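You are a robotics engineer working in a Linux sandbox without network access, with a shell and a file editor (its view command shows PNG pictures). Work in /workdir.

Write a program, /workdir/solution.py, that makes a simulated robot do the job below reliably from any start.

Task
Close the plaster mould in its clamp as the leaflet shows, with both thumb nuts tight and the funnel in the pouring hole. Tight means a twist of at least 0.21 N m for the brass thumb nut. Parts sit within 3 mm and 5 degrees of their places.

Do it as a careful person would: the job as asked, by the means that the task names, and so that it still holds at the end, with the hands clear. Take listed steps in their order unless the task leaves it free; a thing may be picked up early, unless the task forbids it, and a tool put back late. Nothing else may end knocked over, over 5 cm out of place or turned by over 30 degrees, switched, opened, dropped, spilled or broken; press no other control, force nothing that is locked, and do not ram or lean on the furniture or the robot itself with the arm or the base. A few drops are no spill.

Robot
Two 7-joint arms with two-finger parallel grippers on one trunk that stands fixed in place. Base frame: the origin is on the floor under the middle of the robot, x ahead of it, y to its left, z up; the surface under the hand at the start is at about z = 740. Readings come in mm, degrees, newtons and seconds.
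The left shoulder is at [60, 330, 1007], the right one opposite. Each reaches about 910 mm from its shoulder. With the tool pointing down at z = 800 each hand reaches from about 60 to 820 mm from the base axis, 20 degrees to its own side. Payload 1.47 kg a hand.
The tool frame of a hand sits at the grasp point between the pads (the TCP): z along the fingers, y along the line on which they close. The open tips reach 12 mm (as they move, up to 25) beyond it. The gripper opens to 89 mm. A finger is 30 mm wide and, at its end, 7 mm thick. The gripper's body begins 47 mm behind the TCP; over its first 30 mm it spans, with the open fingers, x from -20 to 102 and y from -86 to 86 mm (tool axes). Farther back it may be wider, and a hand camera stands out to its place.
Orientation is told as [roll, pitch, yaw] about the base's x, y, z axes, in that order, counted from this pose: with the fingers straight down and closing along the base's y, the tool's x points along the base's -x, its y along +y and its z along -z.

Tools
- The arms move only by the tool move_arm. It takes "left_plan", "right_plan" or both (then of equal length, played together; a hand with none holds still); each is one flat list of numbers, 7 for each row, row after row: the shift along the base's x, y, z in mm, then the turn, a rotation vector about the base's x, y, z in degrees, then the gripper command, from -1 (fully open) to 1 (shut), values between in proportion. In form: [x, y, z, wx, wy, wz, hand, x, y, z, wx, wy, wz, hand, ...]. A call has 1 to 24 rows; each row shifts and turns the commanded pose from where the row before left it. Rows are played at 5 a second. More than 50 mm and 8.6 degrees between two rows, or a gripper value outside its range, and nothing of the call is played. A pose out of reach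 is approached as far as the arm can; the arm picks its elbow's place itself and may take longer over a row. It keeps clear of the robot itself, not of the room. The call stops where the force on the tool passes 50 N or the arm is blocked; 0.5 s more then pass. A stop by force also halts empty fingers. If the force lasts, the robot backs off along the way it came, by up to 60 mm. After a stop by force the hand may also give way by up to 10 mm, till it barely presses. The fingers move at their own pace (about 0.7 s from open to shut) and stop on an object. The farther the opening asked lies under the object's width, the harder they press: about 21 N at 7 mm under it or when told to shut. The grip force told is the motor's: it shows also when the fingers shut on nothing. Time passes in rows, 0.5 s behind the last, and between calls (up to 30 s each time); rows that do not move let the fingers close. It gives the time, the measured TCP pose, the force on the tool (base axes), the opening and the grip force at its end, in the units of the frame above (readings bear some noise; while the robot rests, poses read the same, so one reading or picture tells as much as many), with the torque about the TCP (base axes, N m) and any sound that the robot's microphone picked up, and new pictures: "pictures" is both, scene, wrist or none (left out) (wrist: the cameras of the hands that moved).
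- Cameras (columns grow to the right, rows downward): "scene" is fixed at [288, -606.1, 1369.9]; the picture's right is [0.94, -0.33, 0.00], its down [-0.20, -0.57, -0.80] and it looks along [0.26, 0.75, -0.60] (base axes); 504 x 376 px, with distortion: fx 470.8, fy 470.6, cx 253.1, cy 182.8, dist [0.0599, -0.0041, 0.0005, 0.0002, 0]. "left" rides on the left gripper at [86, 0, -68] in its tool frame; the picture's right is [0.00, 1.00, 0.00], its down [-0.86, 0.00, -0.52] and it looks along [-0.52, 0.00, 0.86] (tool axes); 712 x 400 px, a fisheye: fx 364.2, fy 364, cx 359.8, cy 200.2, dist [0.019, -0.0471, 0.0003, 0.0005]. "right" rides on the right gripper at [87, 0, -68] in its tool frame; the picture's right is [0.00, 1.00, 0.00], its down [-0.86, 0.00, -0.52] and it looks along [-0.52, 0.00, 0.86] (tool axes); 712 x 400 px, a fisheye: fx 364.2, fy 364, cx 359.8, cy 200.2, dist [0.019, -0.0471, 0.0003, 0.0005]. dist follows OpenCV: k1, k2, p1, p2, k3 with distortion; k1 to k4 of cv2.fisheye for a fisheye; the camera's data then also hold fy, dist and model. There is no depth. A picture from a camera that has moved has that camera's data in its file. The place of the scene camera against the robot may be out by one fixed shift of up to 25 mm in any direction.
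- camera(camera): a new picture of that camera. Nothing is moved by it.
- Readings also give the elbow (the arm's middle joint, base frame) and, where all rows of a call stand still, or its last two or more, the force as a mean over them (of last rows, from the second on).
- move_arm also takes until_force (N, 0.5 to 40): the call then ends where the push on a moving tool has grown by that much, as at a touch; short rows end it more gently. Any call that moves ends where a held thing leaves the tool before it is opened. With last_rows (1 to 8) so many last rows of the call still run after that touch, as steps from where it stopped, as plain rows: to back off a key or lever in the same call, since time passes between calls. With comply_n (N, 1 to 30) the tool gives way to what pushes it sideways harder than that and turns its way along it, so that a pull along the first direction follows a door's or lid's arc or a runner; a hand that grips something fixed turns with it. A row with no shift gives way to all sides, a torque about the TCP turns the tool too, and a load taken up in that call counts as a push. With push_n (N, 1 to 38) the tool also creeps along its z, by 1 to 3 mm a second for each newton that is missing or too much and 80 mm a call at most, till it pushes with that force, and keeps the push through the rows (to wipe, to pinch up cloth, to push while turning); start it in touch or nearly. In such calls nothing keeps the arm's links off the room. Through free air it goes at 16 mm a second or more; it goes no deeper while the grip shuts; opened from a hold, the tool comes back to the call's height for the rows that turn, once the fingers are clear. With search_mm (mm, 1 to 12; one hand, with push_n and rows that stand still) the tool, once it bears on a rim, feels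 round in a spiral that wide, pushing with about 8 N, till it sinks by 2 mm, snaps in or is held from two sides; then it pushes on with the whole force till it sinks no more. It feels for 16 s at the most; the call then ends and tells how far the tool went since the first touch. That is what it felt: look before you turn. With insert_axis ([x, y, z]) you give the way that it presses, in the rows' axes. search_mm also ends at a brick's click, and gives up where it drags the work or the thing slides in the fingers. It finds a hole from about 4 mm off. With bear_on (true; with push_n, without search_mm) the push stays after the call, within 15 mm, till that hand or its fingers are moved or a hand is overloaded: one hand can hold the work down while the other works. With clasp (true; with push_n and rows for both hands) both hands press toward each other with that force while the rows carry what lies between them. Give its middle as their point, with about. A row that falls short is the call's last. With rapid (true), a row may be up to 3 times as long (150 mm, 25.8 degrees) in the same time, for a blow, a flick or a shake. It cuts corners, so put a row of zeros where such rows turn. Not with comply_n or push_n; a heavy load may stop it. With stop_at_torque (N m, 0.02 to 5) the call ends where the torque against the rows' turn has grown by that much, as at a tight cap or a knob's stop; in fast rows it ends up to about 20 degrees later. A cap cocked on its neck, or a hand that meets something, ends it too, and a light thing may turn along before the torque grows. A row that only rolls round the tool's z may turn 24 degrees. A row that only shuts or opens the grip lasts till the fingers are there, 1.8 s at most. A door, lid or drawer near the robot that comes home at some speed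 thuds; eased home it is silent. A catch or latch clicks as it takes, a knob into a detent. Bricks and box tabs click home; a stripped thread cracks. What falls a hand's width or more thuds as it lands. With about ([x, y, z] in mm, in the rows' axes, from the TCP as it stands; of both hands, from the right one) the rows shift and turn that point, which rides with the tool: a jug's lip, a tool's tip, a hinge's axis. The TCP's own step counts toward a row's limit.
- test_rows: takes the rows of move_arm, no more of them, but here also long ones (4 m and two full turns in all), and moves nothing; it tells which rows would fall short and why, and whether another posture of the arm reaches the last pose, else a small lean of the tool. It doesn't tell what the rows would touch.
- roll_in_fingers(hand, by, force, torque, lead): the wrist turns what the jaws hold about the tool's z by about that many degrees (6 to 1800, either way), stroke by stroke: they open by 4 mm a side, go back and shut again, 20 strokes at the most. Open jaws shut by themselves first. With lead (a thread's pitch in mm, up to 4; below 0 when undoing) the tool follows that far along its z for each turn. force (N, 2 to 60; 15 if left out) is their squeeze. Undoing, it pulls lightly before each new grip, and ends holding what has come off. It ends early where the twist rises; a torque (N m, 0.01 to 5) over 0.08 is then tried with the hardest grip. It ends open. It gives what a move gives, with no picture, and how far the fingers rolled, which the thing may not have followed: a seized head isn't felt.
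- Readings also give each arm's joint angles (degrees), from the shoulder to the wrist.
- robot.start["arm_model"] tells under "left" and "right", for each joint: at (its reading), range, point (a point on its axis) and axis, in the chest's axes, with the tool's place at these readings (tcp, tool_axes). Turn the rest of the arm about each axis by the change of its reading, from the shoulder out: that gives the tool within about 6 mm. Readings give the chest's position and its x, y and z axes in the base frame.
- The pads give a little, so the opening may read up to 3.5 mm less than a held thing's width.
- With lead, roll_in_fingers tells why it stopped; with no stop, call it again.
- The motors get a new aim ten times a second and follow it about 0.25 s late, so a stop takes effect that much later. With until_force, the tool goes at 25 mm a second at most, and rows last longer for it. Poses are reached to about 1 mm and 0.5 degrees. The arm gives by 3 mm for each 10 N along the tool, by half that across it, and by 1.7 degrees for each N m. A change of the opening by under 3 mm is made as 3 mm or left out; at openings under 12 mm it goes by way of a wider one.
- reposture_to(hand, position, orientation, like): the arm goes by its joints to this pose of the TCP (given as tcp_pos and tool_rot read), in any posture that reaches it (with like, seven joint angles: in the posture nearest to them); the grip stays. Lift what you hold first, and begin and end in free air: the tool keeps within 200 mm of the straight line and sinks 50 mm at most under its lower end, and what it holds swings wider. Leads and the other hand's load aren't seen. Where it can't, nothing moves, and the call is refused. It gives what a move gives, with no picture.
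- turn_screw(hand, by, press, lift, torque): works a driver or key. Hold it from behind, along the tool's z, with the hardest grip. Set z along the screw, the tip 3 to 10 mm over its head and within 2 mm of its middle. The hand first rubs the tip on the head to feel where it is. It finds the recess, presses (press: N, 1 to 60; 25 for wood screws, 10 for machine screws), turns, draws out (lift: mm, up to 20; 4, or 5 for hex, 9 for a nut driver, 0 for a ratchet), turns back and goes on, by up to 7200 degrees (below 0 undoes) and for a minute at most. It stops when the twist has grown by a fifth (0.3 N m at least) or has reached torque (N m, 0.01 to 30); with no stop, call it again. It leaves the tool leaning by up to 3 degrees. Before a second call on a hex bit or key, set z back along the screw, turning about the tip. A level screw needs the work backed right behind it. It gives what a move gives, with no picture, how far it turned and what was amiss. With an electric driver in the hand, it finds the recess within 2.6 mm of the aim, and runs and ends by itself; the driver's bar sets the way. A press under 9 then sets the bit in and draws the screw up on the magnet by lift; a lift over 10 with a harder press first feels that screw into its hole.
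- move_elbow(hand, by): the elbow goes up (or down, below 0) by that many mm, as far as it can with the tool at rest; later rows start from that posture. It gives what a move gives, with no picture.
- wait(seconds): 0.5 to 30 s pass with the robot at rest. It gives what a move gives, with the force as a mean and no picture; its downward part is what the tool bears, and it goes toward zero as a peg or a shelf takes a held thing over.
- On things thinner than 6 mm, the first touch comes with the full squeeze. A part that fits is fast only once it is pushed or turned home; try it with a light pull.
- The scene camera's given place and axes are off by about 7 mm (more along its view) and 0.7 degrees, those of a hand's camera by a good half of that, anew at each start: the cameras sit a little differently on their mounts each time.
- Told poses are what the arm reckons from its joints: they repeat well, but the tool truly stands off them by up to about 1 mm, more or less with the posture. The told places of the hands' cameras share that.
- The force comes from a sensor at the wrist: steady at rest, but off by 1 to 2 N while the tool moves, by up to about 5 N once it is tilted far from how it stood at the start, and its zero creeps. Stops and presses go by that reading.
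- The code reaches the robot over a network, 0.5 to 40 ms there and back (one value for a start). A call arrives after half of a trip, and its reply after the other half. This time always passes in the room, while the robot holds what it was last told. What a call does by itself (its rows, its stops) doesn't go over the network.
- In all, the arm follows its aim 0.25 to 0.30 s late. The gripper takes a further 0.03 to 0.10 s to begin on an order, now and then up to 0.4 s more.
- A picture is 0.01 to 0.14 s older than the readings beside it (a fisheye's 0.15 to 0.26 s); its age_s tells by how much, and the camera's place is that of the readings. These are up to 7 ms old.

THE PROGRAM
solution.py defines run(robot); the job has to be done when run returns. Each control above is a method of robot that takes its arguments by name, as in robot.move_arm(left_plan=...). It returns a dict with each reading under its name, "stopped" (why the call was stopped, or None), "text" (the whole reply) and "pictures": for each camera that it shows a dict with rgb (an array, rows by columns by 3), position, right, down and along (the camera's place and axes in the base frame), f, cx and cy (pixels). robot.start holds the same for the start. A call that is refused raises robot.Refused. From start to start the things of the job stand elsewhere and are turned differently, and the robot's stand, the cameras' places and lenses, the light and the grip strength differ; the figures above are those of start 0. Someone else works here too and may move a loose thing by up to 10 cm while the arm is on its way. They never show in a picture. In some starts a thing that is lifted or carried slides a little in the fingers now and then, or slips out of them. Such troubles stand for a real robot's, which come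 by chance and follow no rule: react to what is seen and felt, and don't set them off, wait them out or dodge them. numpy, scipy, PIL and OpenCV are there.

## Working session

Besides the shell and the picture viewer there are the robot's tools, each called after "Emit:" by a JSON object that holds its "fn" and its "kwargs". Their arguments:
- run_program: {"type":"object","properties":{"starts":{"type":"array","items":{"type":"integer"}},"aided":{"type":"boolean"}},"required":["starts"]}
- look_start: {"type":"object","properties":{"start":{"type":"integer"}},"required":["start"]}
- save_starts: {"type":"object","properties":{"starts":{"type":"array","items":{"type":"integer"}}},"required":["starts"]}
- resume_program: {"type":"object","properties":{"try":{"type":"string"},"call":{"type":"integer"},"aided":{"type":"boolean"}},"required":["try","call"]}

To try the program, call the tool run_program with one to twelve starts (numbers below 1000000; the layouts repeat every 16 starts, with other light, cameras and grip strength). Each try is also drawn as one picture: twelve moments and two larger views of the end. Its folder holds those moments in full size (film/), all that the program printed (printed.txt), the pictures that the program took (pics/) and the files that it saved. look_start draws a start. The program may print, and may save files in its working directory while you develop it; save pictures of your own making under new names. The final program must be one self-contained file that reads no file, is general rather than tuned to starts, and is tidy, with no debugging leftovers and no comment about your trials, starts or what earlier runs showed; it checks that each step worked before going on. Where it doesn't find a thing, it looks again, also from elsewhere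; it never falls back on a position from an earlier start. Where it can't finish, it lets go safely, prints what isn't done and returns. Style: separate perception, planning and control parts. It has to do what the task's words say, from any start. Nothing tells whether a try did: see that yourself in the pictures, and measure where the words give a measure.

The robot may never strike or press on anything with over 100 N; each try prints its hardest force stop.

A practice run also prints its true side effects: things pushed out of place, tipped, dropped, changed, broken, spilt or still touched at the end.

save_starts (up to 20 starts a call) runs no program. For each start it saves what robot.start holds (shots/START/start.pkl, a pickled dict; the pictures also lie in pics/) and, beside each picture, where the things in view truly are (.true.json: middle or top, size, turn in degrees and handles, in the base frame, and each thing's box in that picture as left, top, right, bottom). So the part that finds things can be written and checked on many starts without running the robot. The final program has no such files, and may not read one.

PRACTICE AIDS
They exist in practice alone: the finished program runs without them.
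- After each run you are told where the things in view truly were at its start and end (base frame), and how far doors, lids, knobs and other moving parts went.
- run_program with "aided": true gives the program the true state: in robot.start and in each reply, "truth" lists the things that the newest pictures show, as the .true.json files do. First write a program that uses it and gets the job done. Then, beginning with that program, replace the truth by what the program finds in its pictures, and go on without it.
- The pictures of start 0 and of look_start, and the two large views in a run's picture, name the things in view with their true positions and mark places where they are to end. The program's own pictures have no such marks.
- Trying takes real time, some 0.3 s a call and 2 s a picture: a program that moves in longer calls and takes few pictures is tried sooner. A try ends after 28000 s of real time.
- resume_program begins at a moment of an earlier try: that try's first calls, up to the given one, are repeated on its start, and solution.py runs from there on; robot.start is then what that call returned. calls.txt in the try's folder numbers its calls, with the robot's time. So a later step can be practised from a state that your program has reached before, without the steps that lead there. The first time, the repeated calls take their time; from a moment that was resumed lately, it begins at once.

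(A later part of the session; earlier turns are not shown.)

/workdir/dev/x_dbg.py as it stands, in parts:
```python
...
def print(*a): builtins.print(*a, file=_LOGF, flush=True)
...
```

Emit:
{"fn": "run_program", "kwargs": {"starts": [3008,3009,3010,3011,3012,3013,3014,3015,3016,3017,3018,3019]}}

```text
start 3008: the program ran to its end; ended at 860 s after 435 calls; force stops 0; side effects: none; picture: runs/044_start3008/film.png
truly, at the start (base frame, mm): mould clamp base middle [613.0, 58.0, 774.0], turned 90.0 degrees; blue mould half middle [371.0, 117.0, 749.0], turned 26.0 degrees; pink mould half middle [489.0, -191.0, 749.0], turned -112.0 degrees; clamp bar middle [629.0, -185.0, 745.0], turned 109.0 degrees; brass guide pin middle [533.0, 299.0, 754.0], turned -115.0 degrees; brass guide pin middle [743.0, -27.0, 754.0], turned -83.0 degrees; small yellow funnel middle [552.0, 191.0, 760.0], turned -139.0 degrees; brass thumb nut middle [433.0, -46.0, 747.0], turned -1.0 degrees; brass thumb nut middle [726.0, -140.0, 747.0], turned 28.0 degrees; short upright panel middle [532.0, -415.0, 778.0], turned -90.0 degrees; pin holder middle [635.0, 255.0, 750.0], turned -90.0 degrees; short upright panel middle [574.0, -415.0, 778.0], turned -90.0 degrees; short upright panel middle [616.0, -415.0, 778.0], turned -90.0 degrees; panel holder middle [595.0, -415.0, 748.0], turned -90.0 degrees; long back panel middle [658.0, -415.0, 778.0], turned -90.0 degrees
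truly, at the end (base frame, mm): mould clamp base middle [612.0, 59.0, 774.0], turned 90.0 degrees; blue mould half middle [613.0, 58.0, 761.0], turned -90.0 degrees; pink mould half middle [613.0, 59.0, 779.0], turned -90.0 degrees; clamp bar middle [613.0, 59.0, 793.0], turned -90.0 degrees; small yellow funnel middle [613.0, 59.0, 803.0], turned -169.0 degrees; brass thumb nut middle [612.0, 123.0, 805.0], turned -35.0 degrees; brass thumb nut middle [612.0, -5.0, 805.0], turned 46.0 degrees; short upright panel middle [532.0, -415.0, 778.0], turned -90.0 degrees; short upright panel middle [574.0, -415.0, 778.0], turned -90.0 degrees; short upright panel middle [616.0, -415.0, 778.0], turned -90.0 degrees; panel holder middle [595.0, -415.0, 748.0], turned -90.0 degrees; long back panel middle [658.0, -415.0, 778.0], turned -90.0 degrees; pin holder middle [635.0, 255.0, 750.0], turned -90.0 degrees
The mould is closed, clamped and has its funnel.

start 3009: the program ran to its end; ended at 843 s after 438 calls; force stops 0; side effects: none; picture: runs/044_start3009/film.png
truly, at the start (base frame, mm): mould clamp base middle [464.0, 42.0, 774.0], turned -166.0 degrees; blue mould half middle [521.0, 185.0, 749.0], turned 162.0 degrees; pink mould half middle [610.0, -118.0, 749.0], turned 92.0 degrees; clamp bar middle [716.0, -19.0, 745.0], turned -75.0 degrees; brass guide pin middle [672.0, 297.0, 754.0], turned 110.0 degrees; brass guide pin middle [749.0, 95.0, 754.0], turned -152.0 degrees; small yellow funnel middle [598.0, 327.0, 760.0], turned -126.0 degrees; brass thumb nut middle [642.0, 79.0, 747.0], turned 77.0 degrees; brass thumb nut middle [595.0, -274.0, 747.0], turned 12.0 degrees; pin holder middle [635.0, 205.0, 750.0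], turned -90.0 degrees
truly, at the end (base frame, mm): mould clamp base middle [464.0, 41.0, 774.0], turned -166.0 degrees; blue mould half middle [465.0, 41.0, 761.0], turned -167.0 degrees; pink mould half middle [465.0, 41.0, 779.0], turned 14.0 degrees; clamp bar middle [465.0, 41.0, 793.0], turned 13.0 degrees; small yellow funnel middle [464.0, 41.0, 803.0], turned -159.0 degrees; brass thumb nut middle [526.0, 56.0, 805.0], turned 20.0 degrees; brass thumb nut middle [402.0, 26.0, 805.0], turned 56.0 degrees; short upright panel middle [532.0, -465.0, 778.0], turned -90.0 degrees; short upright panel middle [574.0, -465.0, 778.0], turned -90.0 degrees; short upright panel middle [616.0, -465.0, 778.0], turned -90.0 degrees; panel holder middle [595.0, -465.0, 748.0], turned -90.0 degrees; long back panel middle [658.0, -465.0, 778.0], turned -90.0 degrees
The mould is closed, clamped and has its funnel.

start 3010: the program ran to its end; ended at 944 s after 496 calls; force stops 0; side effects: none; picture: runs/044_start3010/film.png
truly, at the start (base frame, mm): mould clamp base middle [458.0, -53.0, 774.0], turned 1.0 degrees; blue mould half middle [458.0, 108.0, 749.0], turned -71.0 degrees; pink mould half middle [489.0, -223.0, 749.0], turned 26.0 degrees; clamp bar middle [706.0, -336.0, 745.0], turned -73.0 degrees; brass guide pin middle [718.0, 174.0, 754.0], turned -20.0 degrees; brass guide pin middle [511.0, -130.0, 754.0], turned -113.0 degrees; small yellow funnel middle [603.0, -4.0, 760.0], turned -109.0 degrees; brass thumb nut middle [735.0, 86.0, 747.0], turned -89.0 degrees; brass thumb nut middle [597.0, -107.0, 747.0], turned -152.0 degrees; pin holder middle [635.0, 155.0, 750.0], turned -90.0 degrees; short upright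 panel middle [532.0, -515.0, 778.0], turned -90.0 degrees; short upright panel middle [574.0, -515.0, 778.0], turned -90.0 degrees
truly, at the end (base frame, mm): mould clamp base middle [458.0, -53.0, 774.0], turned 1.0 degrees; blue mould half middle [458.0, -53.0, 761.0], turned 1.0 degrees; pink mould half middle [459.0, -54.0, 779.0], turned 1.0 degrees; clamp bar middle [459.0, -52.0, 793.0], turned -179.0 degrees; small yellow funnel middle [459.0, -53.0, 803.0], turned -107.0 degrees; brass thumb nut middle [394.0, -54.0, 805.0], turned 2.0 degrees; brass thumb nut middle [522.0, -52.0, 805.0], turned 152.0 degrees; short upright panel middle [532.0, -515.0, 778.0], turned -90.0 degrees; short upright panel middle [574.0, -515.0, 778.0], turned -90.0 degrees; short upright panel middle [616.0, -515.0, 778.0], turned -90.0 degrees; panel holder middle [595.0, -515.0, 748.0], turned -90.0 degrees; long back panel middle [658.0, -515.0, 778.0], turned -90.0 degrees
Setback: the right arm was stopped in row 6 (right hand): the held thing left the tool; the commanded pose is now the measured one.
The mould is closed, clamped and has its funnel.

start 3011: the program ran to its end; ended at 950 s after 497 calls; force stops 0; side effects: none; picture: runs/044_start3011/film.png
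truly, at the start (base frame, mm): mould clamp base middle [575.0, -60.0, 774.0], turned -90.0 degrees; blue mould half middle [348.0, 7.0, 749.0], turned 60.0 degrees; pink mould half middle [383.0, -154.0, 749.0], turned -66.0 degrees; clamp bar middle [544.0, -269.0, 745.0], turned 95.0 degrees; brass guide pin middle [721.0, -49.0, 754.0], turned 137.0 degrees; brass guide pin middle [635.0, 259.0, 745.0], turned -106.0 degrees; small yellow funnel middle [437.0, 7.0, 760.0], turned 70.0 degrees; brass thumb nut middle [757.0, -337.0, 747.0], turned -32.0 degrees; brass thumb nut middle [718.0, 193.0, 747.0], turned -121.0 degrees; pin holder middle [576.0, 192.0, 750.0], turned -98.0 degrees; short upright panel middle [532.0, -515.0, 778.0], turned -90.0 degrees
truly, at the end (base frame, mm): mould clamp base middle [575.0, -60.0, 774.0], turned -90.0 degrees; blue mould half middle [575.0, -60.0, 761.0], turned 90.0 degrees; pink mould half middle [576.0, -59.0, 779.0], turned -90.0 degrees; clamp bar middle [576.0, -60.0, 793.0], turned 90.0 degrees; small yellow funnel middle [575.0, -59.0, 803.0], turned 71.0 degrees; brass thumb nut middle [575.0, -124.0, 805.0], turned 74.0 degrees; brass thumb nut middle [575.0, 4.0, 805.0], turned 164.0 degrees; short upright panel middle [532.0, -515.0, 778.0], turned -90.0 degrees; short upright panel middle [574.0, -515.0, 778.0], turned -90.0 degrees; short upright panel middle [616.0, -515.0, 778.0], turned -90.0 degrees; panel holder middle [595.0, -515.0, 748.0], turned -90.0 degrees; pin holder middle [576.0, 192.0, 750.0], turned -98.0 degrees; long back panel middle [658.0, -515.0, 778.0], turned -90.0 degrees
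The mould is closed, clamped and has its funnel.

start 3012: the program ran to its end; ended at 843 s after 437 calls; force stops 0; side effects: none; picture: runs/044_start3012/film.png
truly, at the start (base frame, mm): mould clamp base middle [525.0, -67.0, 774.0], turned -102.0 degrees; blue mould half middle [729.0, 88.0, 749.0], turned -109.0 degrees; pink mould half middle [588.0, -245.0, 749.0], turned 57.0 degrees; clamp bar middle [699.0, -205.0, 745.0], turned -69.0 degrees; brass guide pin middle [722.0, 245.0, 754.0], turned 170.0 degrees; brass guide pin middle [700.0, 281.0, 754.0], turned 12.0 degrees; small yellow funnel middle [415.0, 105.0, 760.0], turned 86.0 degrees; brass thumb nut middle [507.0, 218.0, 747.0], turned 18.0 degrees; brass thumb nut middle [653.0, -68.0, 747.0], turned 52.0 degrees; pin holder middle [635.0, 155.0, 750.0], turned -90.0 degrees; short upright panel middle [532.0, -515.0, 778.0], turned -90.0 degrees; short upright panel middle [574.0, -515.0, 778.0], turned -90.0 degrees
truly, at the end (base frame, mm): mould clamp base middle [525.0, -67.0, 774.0], turned -102.0 degrees; blue mould half middle [525.0, -68.0, 761.0], turned 78.0 degrees; pink mould half middle [525.0, -68.0, 779.0], turned 78.0 degrees; clamp bar middle [525.0, -67.0, 793.0], turned 78.0 degrees; small yellow funnel middle [526.0, -67.0, 803.0], turned 59.0 degrees; brass thumb nut middle [511.0, -130.0, 805.0], turned -9.0 degrees; brass thumb nut middle [538.0, -5.0, 805.0], turned -4.0 degrees; short upright panel middle [532.0, -515.0, 778.0], turned -90.0 degrees; short upright panel middle [574.0, -515.0, 778.0], turned -90.0 degrees; short upright panel middle [616.0, -515.0, 778.0], turned -90.0 degrees; panel holder middle [595.0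, -515.0, 748.0], turned -90.0 degrees; long back panel middle [658.0, -515.0, 778.0], turned -90.0 degrees
The mould is closed, clamped and has its funnel.

start 3013: the program ran to its end; ended at 986 s after 518 calls; force stops 0; side effects: none; picture: runs/044_start3013/film.png
truly, at the start (base frame, mm): mould clamp base middle [619.0, -11.0, 774.0], turned -60.0 degrees; blue mould half middle [395.0, 80.0, 749.0], turned -142.0 degrees; pink mould half middle [550.0, -240.0, 749.0], turned 39.0 degrees; clamp bar middle [769.0, -291.0, 745.0], turned 144.0 degrees; brass guide pin middle [608.0, 110.0, 754.0], turned 128.0 degrees; brass guide pin middle [771.0, -70.0, 754.0], turned 45.0 degrees; small yellow funnel middle [531.0, 220.0, 754.0], turned -151.0 degrees; brass thumb nut middle [674.0, 229.0, 747.0], turned -151.0 degrees; brass thumb nut middle [762.0, 47.0, 747.0], turned 59.0 degrees; pin holder middle [589.0, 248.0, 750.0], turned -83.0 degrees; short upright panel middle [582.0, -465.0, 778.0], turned -90.0 degrees; short upright panel middle [624.0, -465.0, 778.0], turned -90.0 degrees
truly, at the end (base frame, mm): mould clamp base middle [618.0, -11.0, 774.0], turned -61.0 degrees; blue mould half middle [618.0, -11.0, 761.0], turned 119.0 degrees; pink mould half middle [618.0, -11.0, 779.0], turned -61.0 degrees; clamp bar middle [618.0, -12.0, 793.0], turned -60.0 degrees; small yellow funnel middle [618.0, -12.0, 803.0], turned -91.0 degrees; brass thumb nut middle [587.0, 45.0, 805.0], turned 141.0 degrees; brass thumb nut middle [649.0, -67.0, 805.0], turned -27.0 degrees; short upright panel middle [582.0, -465.0, 778.0], turned -90.0 degrees; short upright panel middle [624.0, -465.0, 778.0], turned -90.0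 degrees; pin holder middle [589.0, 248.0, 750.0], turned -83.0 degrees; short upright panel middle [666.0, -465.0, 778.0], turned -90.0 degrees; panel holder middle [645.0, -465.0, 748.0], turned -90.0 degrees
Setback: the thumb nut is not between the fingers.
The mould is closed, clamped and has its funnel.

start 3014: the program ran to its end; ended at 876 s after 438 calls; force stops 0; side effects: none; picture: runs/044_start3014/film.png
truly, at the start (base frame, mm): mould clamp base middle [562.0, 17.0, 774.0], turned -114.0 degrees; blue mould half middle [397.0, 142.0, 749.0], turned -61.0 degrees; pink mould half middle [425.0, -247.0, 749.0], turned 160.0 degrees; clamp bar middle [679.0, -226.0, 745.0], turned -6.0 degrees; brass guide pin middle [459.0, 230.0, 754.0], turned 162.0 degrees; brass guide pin middle [714.0, 98.0, 754.0], turned 62.0 degrees; small yellow funnel middle [557.0, 245.0, 760.0], turned 69.0 degrees; brass thumb nut middle [686.0, -64.0, 747.0], turned -146.0 degrees; brass thumb nut middle [386.0, 26.0, 747.0], turned 52.0 degrees; pin holder middle [635.0, 255.0, 750.0], turned -90.0 degrees; short upright panel middle [532.0, -415.0, 778.0], turned -90.0 degrees; short upright panel middle [574.0, -415.0, 778.0], turned -90.0 degrees; short upright panel middle [616.0, -415.0, 778.0], turned -90.0 degrees; panel holder middle [595.0, -415.0, 748.0], turned -90.0 degrees; long back panel middle [658.0, -415.0, 778.0], turned -90.0 degrees
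truly, at the end (base frame, mm): mould clamp base middle [562.0, 17.0, 774.0], turned -113.0 degrees; blue mould half middle [562.0, 17.0, 761.0], turned -113.0 degrees; pink mould half middle [563.0, 18.0, 779.0], turned -113.0 degrees; clamp bar middle [562.0, 18.0, 793.0], turned 67.0 degrees; small yellow funnel middle [563.0, 18.0, 803.0], turned 61.0 degrees; brass thumb nut middle [536.0, -41.0, 805.0], turned -161.0 degrees; brass thumb nut middle [587.0, 76.0, 805.0], turned 6.0 degrees; short upright panel middle [532.0, -415.0, 778.0], turned -90.0 degrees; short upright panel middle [574.0, -415.0, 778.0], turned -90.0 degrees; short upright panel middle [616.0, -415.0, 778.0], turned -90.0 degrees; panel holder middle [595.0, -415.0, 748.0], turned -90.0 degrees; long back panel middle [658.0, -415.0, 778.0], turned -90.0 degrees; pin holder middle [635.0, 255.0, 750.0], turned -90.0 degrees
The mould is closed, clamped and has its funnel.

start 3015: the program ran to its end; ended at 928 s after 497 calls; force stops 0; side effects: none; picture: runs/044_start3015/film.png
truly, at the start (base frame, mm): mould clamp base middle [575.0, 40.0, 774.0], turned -90.0 degrees; blue mould half middle [713.0, 299.0, 749.0], turned -108.0 degrees; pink mould half middle [594.0, -144.0, 749.0], turned 148.0 degrees; clamp bar middle [425.0, 97.0, 745.0], turned -105.0 degrees; brass guide pin middle [579.0, 156.0, 754.0], turned 152.0 degrees; brass guide pin middle [718.0, 217.0, 754.0], turned 116.0 degrees; small yellow funnel middle [636.0, 157.0, 760.0], turned 165.0 degrees; brass thumb nut middle [547.0, 235.0, 747.0], turned -37.0 degrees; brass thumb nut middle [692.0, 42.0, 747.0], turned 91.0 degrees; pin holder middle [635.0, 255.0, 750.0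], turned -90.0 degrees; short upright panel middle [532.0, -415.0, 778.0], turned -90.0 degrees
truly, at the end (base frame, mm): mould clamp base middle [575.0, 40.0, 774.0], turned -90.0 degrees; blue mould half middle [575.0, 40.0, 761.0], turned 90.0 degrees; pink mould half middle [576.0, 40.0, 779.0], turned -90.0 degrees; clamp bar middle [575.0, 40.0, 793.0], turned -89.0 degrees; small yellow funnel middle [576.0, 41.0, 803.0], turned 135.0 degrees; brass thumb nut middle [574.0, 104.0, 805.0], turned -114.0 degrees; brass thumb nut middle [575.0, -24.0, 805.0], turned 107.0 degrees; short upright panel middle [532.0, -415.0, 778.0], turned -90.0 degrees; short upright panel middle [574.0, -415.0, 778.0], turned -90.0 degrees; short upright panel middle [616.0, -415.0, 778.0], turned -90.0 degrees; panel holder middle [595.0, -415.0, 748.0], turned -90.0 degrees; long back panel middle [658.0, -415.0, 778.0], turned -90.0 degrees
Setback: the left arm was stopped in row 6 (left hand): the held thing left the tool; the commanded pose is now the measured one.
The mould is closed, clamped and has its funnel.

start 3016: the program ran to its end; ended at 1038 s after 548 calls; force stops 0; side effects: none; picture: runs/044_start3016/film.png
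truly, at the start (base frame, mm): mould clamp base middle [504.0, -5.0, 774.0], turned 130.0 degrees; blue mould half middle [666.0, 27.0, 749.0], turned 38.0 degrees; pink mould half middle [561.0, -223.0, 749.0], turned -94.0 degrees; clamp bar middle [731.0, -202.0, 745.0], turned 52.0 degrees; brass guide pin middle [643.0, 123.0, 754.0], turned -39.0 degrees; brass guide pin middle [756.0, 217.0, 754.0], turned -56.0 degrees; small yellow funnel middle [480.0, 283.0, 760.0], turned 116.0 degrees; brass thumb nut middle [522.0, 186.0, 747.0], turned -129.0 degrees; brass thumb nut middle [654.0, -335.0, 747.0], turned -130.0 degrees; pin holder middle [685.0, 205.0, 750.0], turned -90.0 degrees; short upright panel middle [582.0, -465.0, 778.0], turned -90.0 degrees; short upright panel middle [624.0, -465.0, 778.0], turned -90.0 degrees
truly, at the end (base frame, mm): mould clamp base middle [504.0, -5.0, 774.0], turned 130.0 degrees; blue mould half middle [504.0, -5.0, 761.0], turned -50.0 degrees; pink mould half middle [504.0, -6.0, 779.0], turned 130.0 degrees; clamp bar middle [504.0, -5.0, 793.0], turned -50.0 degrees; small yellow funnel middle [504.0, -5.0, 803.0], turned 70.0 degrees; brass thumb nut middle [463.0, 44.0, 805.0], turned 150.0 degrees; brass thumb nut middle [545.0, -54.0, 805.0], turned 152.0 degrees; short upright panel middle [582.0, -465.0, 778.0], turned -90.0 degrees; short upright panel middle [624.0, -465.0, 778.0], turned -90.0 degrees; short upright panel middle [666.0, -465.0, 778.0], turned -90.0 degrees; panel holder middle [645.0, -465.0, 748.0], turned -90.0 degrees
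Setback: the left arm was stopped in row 1 (left hand): the held thing left the tool; the commanded pose is now the measured one.
The mould is closed, clamped and has its funnel.

start 3017: the program ran to its end; ended at 875 s after 457 calls; force stops 0; side effects: none; picture: runs/044_start3017/film.png
truly, at the start (base frame, mm): mould clamp base middle [596.0, -65.0, 774.0], turned -91.0 degrees; blue mould half middle [389.0, 19.0, 749.0], turned -49.0 degrees; pink mould half middle [453.0, -229.0, 749.0], turned -1.0 degrees; clamp bar middle [612.0, -309.0, 745.0], turned -89.0 degrees; brass guide pin middle [564.0, 255.0, 754.0], turned 51.0 degrees; brass guide pin middle [688.0, 40.0, 754.0], turned 136.0 degrees; small yellow funnel middle [428.0, -80.0, 760.0], turned -29.0 degrees; brass thumb nut middle [705.0, 158.0, 747.0], turned 162.0 degrees; brass thumb nut middle [527.0, 162.0, 747.0], turned -111.0 degrees; pin holder middle [635.0, 155.0, 750.0], turned -90.0 degrees; short upright panel middle [532.0, -515.0, 778.0], turned -90.0 degrees
truly, at the end (base frame, mm): mould clamp base middle [596.0, -65.0, 774.0], turned -91.0 degrees; blue mould half middle [596.0, -66.0, 761.0], turned -91.0 degrees; pink mould half middle [597.0, -65.0, 779.0], turned 89.0 degrees; clamp bar middle [596.0, -64.0, 793.0], turned -91.0 degrees; small yellow funnel middle [597.0, -65.0, 803.0], turned -15.0 degrees; brass thumb nut middle [595.0, -129.0, 805.0], turned 117.0 degrees; brass thumb nut middle [597.0, -1.0, 805.0], turned 153.0 degrees; short upright panel middle [532.0, -515.0, 778.0], turned -90.0 degrees; short upright panel middle [574.0, -515.0, 778.0], turned -90.0 degrees; short upright panel middle [616.0, -515.0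, 778.0], turned -90.0 degrees; panel holder middle [595.0, -515.0, 748.0], turned -90.0 degrees; long back panel middle [658.0, -515.0, 778.0], turned -90.0 degrees
The mould is closed, clamped and has its funnel.

start 3018: the program ran to its end; ended at 860 s after 442 calls; force stops 0; side effects: none; picture: runs/044_start3018/film.png
truly, at the start (base frame, mm): mould clamp base middle [579.0, 9.0, 774.0], turned -94.0 degrees; blue mould half middle [550.0, 208.0, 749.0], turned -99.0 degrees; pink mould half middle [427.0, 94.0, 749.0], turned -3.0 degrees; clamp bar middle [517.0, -232.0, 745.0], turned 63.0 degrees; brass guide pin middle [476.0, 147.0, 754.0], turned -136.0 degrees; brass guide pin middle [445.0, 201.0, 754.0], turned 38.0 degrees; small yellow funnel middle [421.0, -1.0, 760.0], turned -160.0 degrees; brass thumb nut middle [431.0, 185.0, 747.0], turned -133.0 degrees; brass thumb nut middle [684.0, -6.0, 747.0], turned -31.0 degrees; pin holder middle [635.0, 205.0, 750.0], turned -90.0 degrees; short upright panel middle [532.0, -465.0, 778.0], turned -90.0 degrees; short upright panel middle [574.0, -465.0, 778.0], turned -90.0 degrees
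truly, at the end (base frame, mm): mould clamp base middle [578.0, 9.0, 774.0], turned -94.0 degrees; blue mould half middle [579.0, 9.0, 761.0], turned -94.0 degrees; pink mould half middle [579.0, 9.0, 779.0], turned -93.0 degrees; clamp bar middle [579.0, 10.0, 793.0], turned 86.0 degrees; small yellow funnel middle [580.0, 10.0, 803.0], turned -164.0 degrees; brass thumb nut middle [582.0, 73.0, 805.0], turned 173.0 degrees; brass thumb nut middle [574.0, -55.0, 805.0], turned -42.0 degrees; short upright panel middle [532.0, -465.0, 778.0], turned -90.0 degrees; short upright panel middle [574.0, -465.0, 778.0], turned -90.0 degrees; short upright panel middle [616.0, -465.0, 778.0], turned -90.0 degrees; panel holder middle [595.0, -465.0, 748.0], turned -90.0 degrees; long back panel middle [658.0, -465.0, 778.0], turned -90.0 degrees
The mould is closed, clamped and has its funnel.

start 3019: the program ran to its end; ended at 809 s after 428 calls; force stops 0; side effects: none; picture: runs/044_start3019/film.png
truly, at the start (base frame, mm): mould clamp base middle [566.0, -84.0, 774.0], turned -85.0 degrees; blue mould half middle [713.0, 157.0, 749.0], turned -79.0 degrees; pink mould half middle [401.0, -14.0, 749.0], turned -16.0 degrees; clamp bar middle [533.0, -324.0, 745.0], turned -46.0 degrees; brass guide pin middle [551.0, 234.0, 754.0], turned 23.0 degrees; brass guide pin middle [686.0, 268.0, 754.0], turned 11.0 degrees; small yellow funnel middle [694.0, -86.0, 760.0], turned 53.0 degrees; brass thumb nut middle [492.0, -211.0, 747.0], turned 135.0 degrees; brass thumb nut middle [405.0, -313.0, 747.0], turned -121.0 degrees; pin holder middle [635.0, 155.0, 750.0], turned -90.0 degrees; short upright panel middle [532.0, -515.0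, 778.0], turned -90.0 degrees; short upright panel middle [574.0, -515.0, 778.0], turned -90.0 degrees; short upright panel middle [616.0, -515.0, 778.0], turned -90.0 degrees; panel holder middle [595.0, -515.0, 748.0], turned -90.0 degrees; long back panel middle [658.0, -515.0, 778.0], turned -90.0 degrees
truly, at the end (base frame, mm): mould clamp base middle [566.0, -84.0, 774.0], turned -86.0 degrees; blue mould half middle [567.0, -84.0, 761.0], turned -86.0 degrees; pink mould half middle [567.0, -84.0, 779.0], turned 95.0 degrees; clamp bar middle [567.0, -83.0, 793.0], turned 94.0 degrees; brass guide pin middle [564.0, -52.0, 772.0], turned -32.0 degrees; brass guide pin middle [569.0, -117.0, 772.0], turned -61.0 degrees; small yellow funnel middle [567.0, -84.0, 803.0], turned 42.0 degrees; brass thumb nut middle [571.0, -148.0, 805.0], turned 136.0 degrees; brass thumb nut middle [561.0, -20.0, 805.0], turned -134.0 degrees; short upright panel middle [532.0, -515.0, 778.0], turned -90.0 degrees; short upright panel middle [574.0, -515.0, 778.0], turned -90.0 degrees; short upright panel middle [616.0, -515.0, 778.0], turned -90.0 degrees; panel holder middle [595.0, -515.0, 748.0], turned -90.0 degrees; long back panel middle [658.0, -515.0, 778.0], turned -90.0 degrees
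The mould is closed, clamped and has its funnel.
```

```bash
cd /workdir/runs; python3 - <<'E'
import cv2,numpy as np,glob,os
# locate the second survey of each try (the first run of 14 pictures after the start) by the reposture pattern
rows=[]
for s in (3010,3015,3016,3013):
    calls=[l.split() for l in open(f'044_start{s}/calls.txt')]
    names=[c[3] for c in calls]
    rp=[i for i,n in enumerate(names) if n=='reposture_to' and i>115]
    first=next(i for k,i in enumerate(rp) if k+5<len(rp) and rp[k+5]-i<22)
    pics=sorted(glob.glob(f'044_start{s}/pics/*_left.png')+glob.glob(f'044_start{s}/pics/*_right.png'),key=lambda p:int(os.path.basename(p).split('_')[0]))
    ncam=sum(n=='camera' for n in names[:first])+2
    print(s,first,calls[first][1],[os.path.basename(p) for p in pics[ncam-2:ncam+1]])
    rows.append(np.hstack([cv2.resize(cv2.imread(p),(462,260)) for p in pics[ncam-2:ncam+1]]))
cv2.imwrite('/tmp/m.png',np.vstack(rows))
E
```

```text
3010 258 327.6 ['283_right.png', '288_right.png', '296_right.png']
3015 250 314.5 ['276_left.png', '281_left.png', '288_left.png']
3016 158 192.2 ['175_left.png', '179_left.png', '188_left.png']
3013 333 560.1 ['367_right.png', '372_right.png', '378_right.png']
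```

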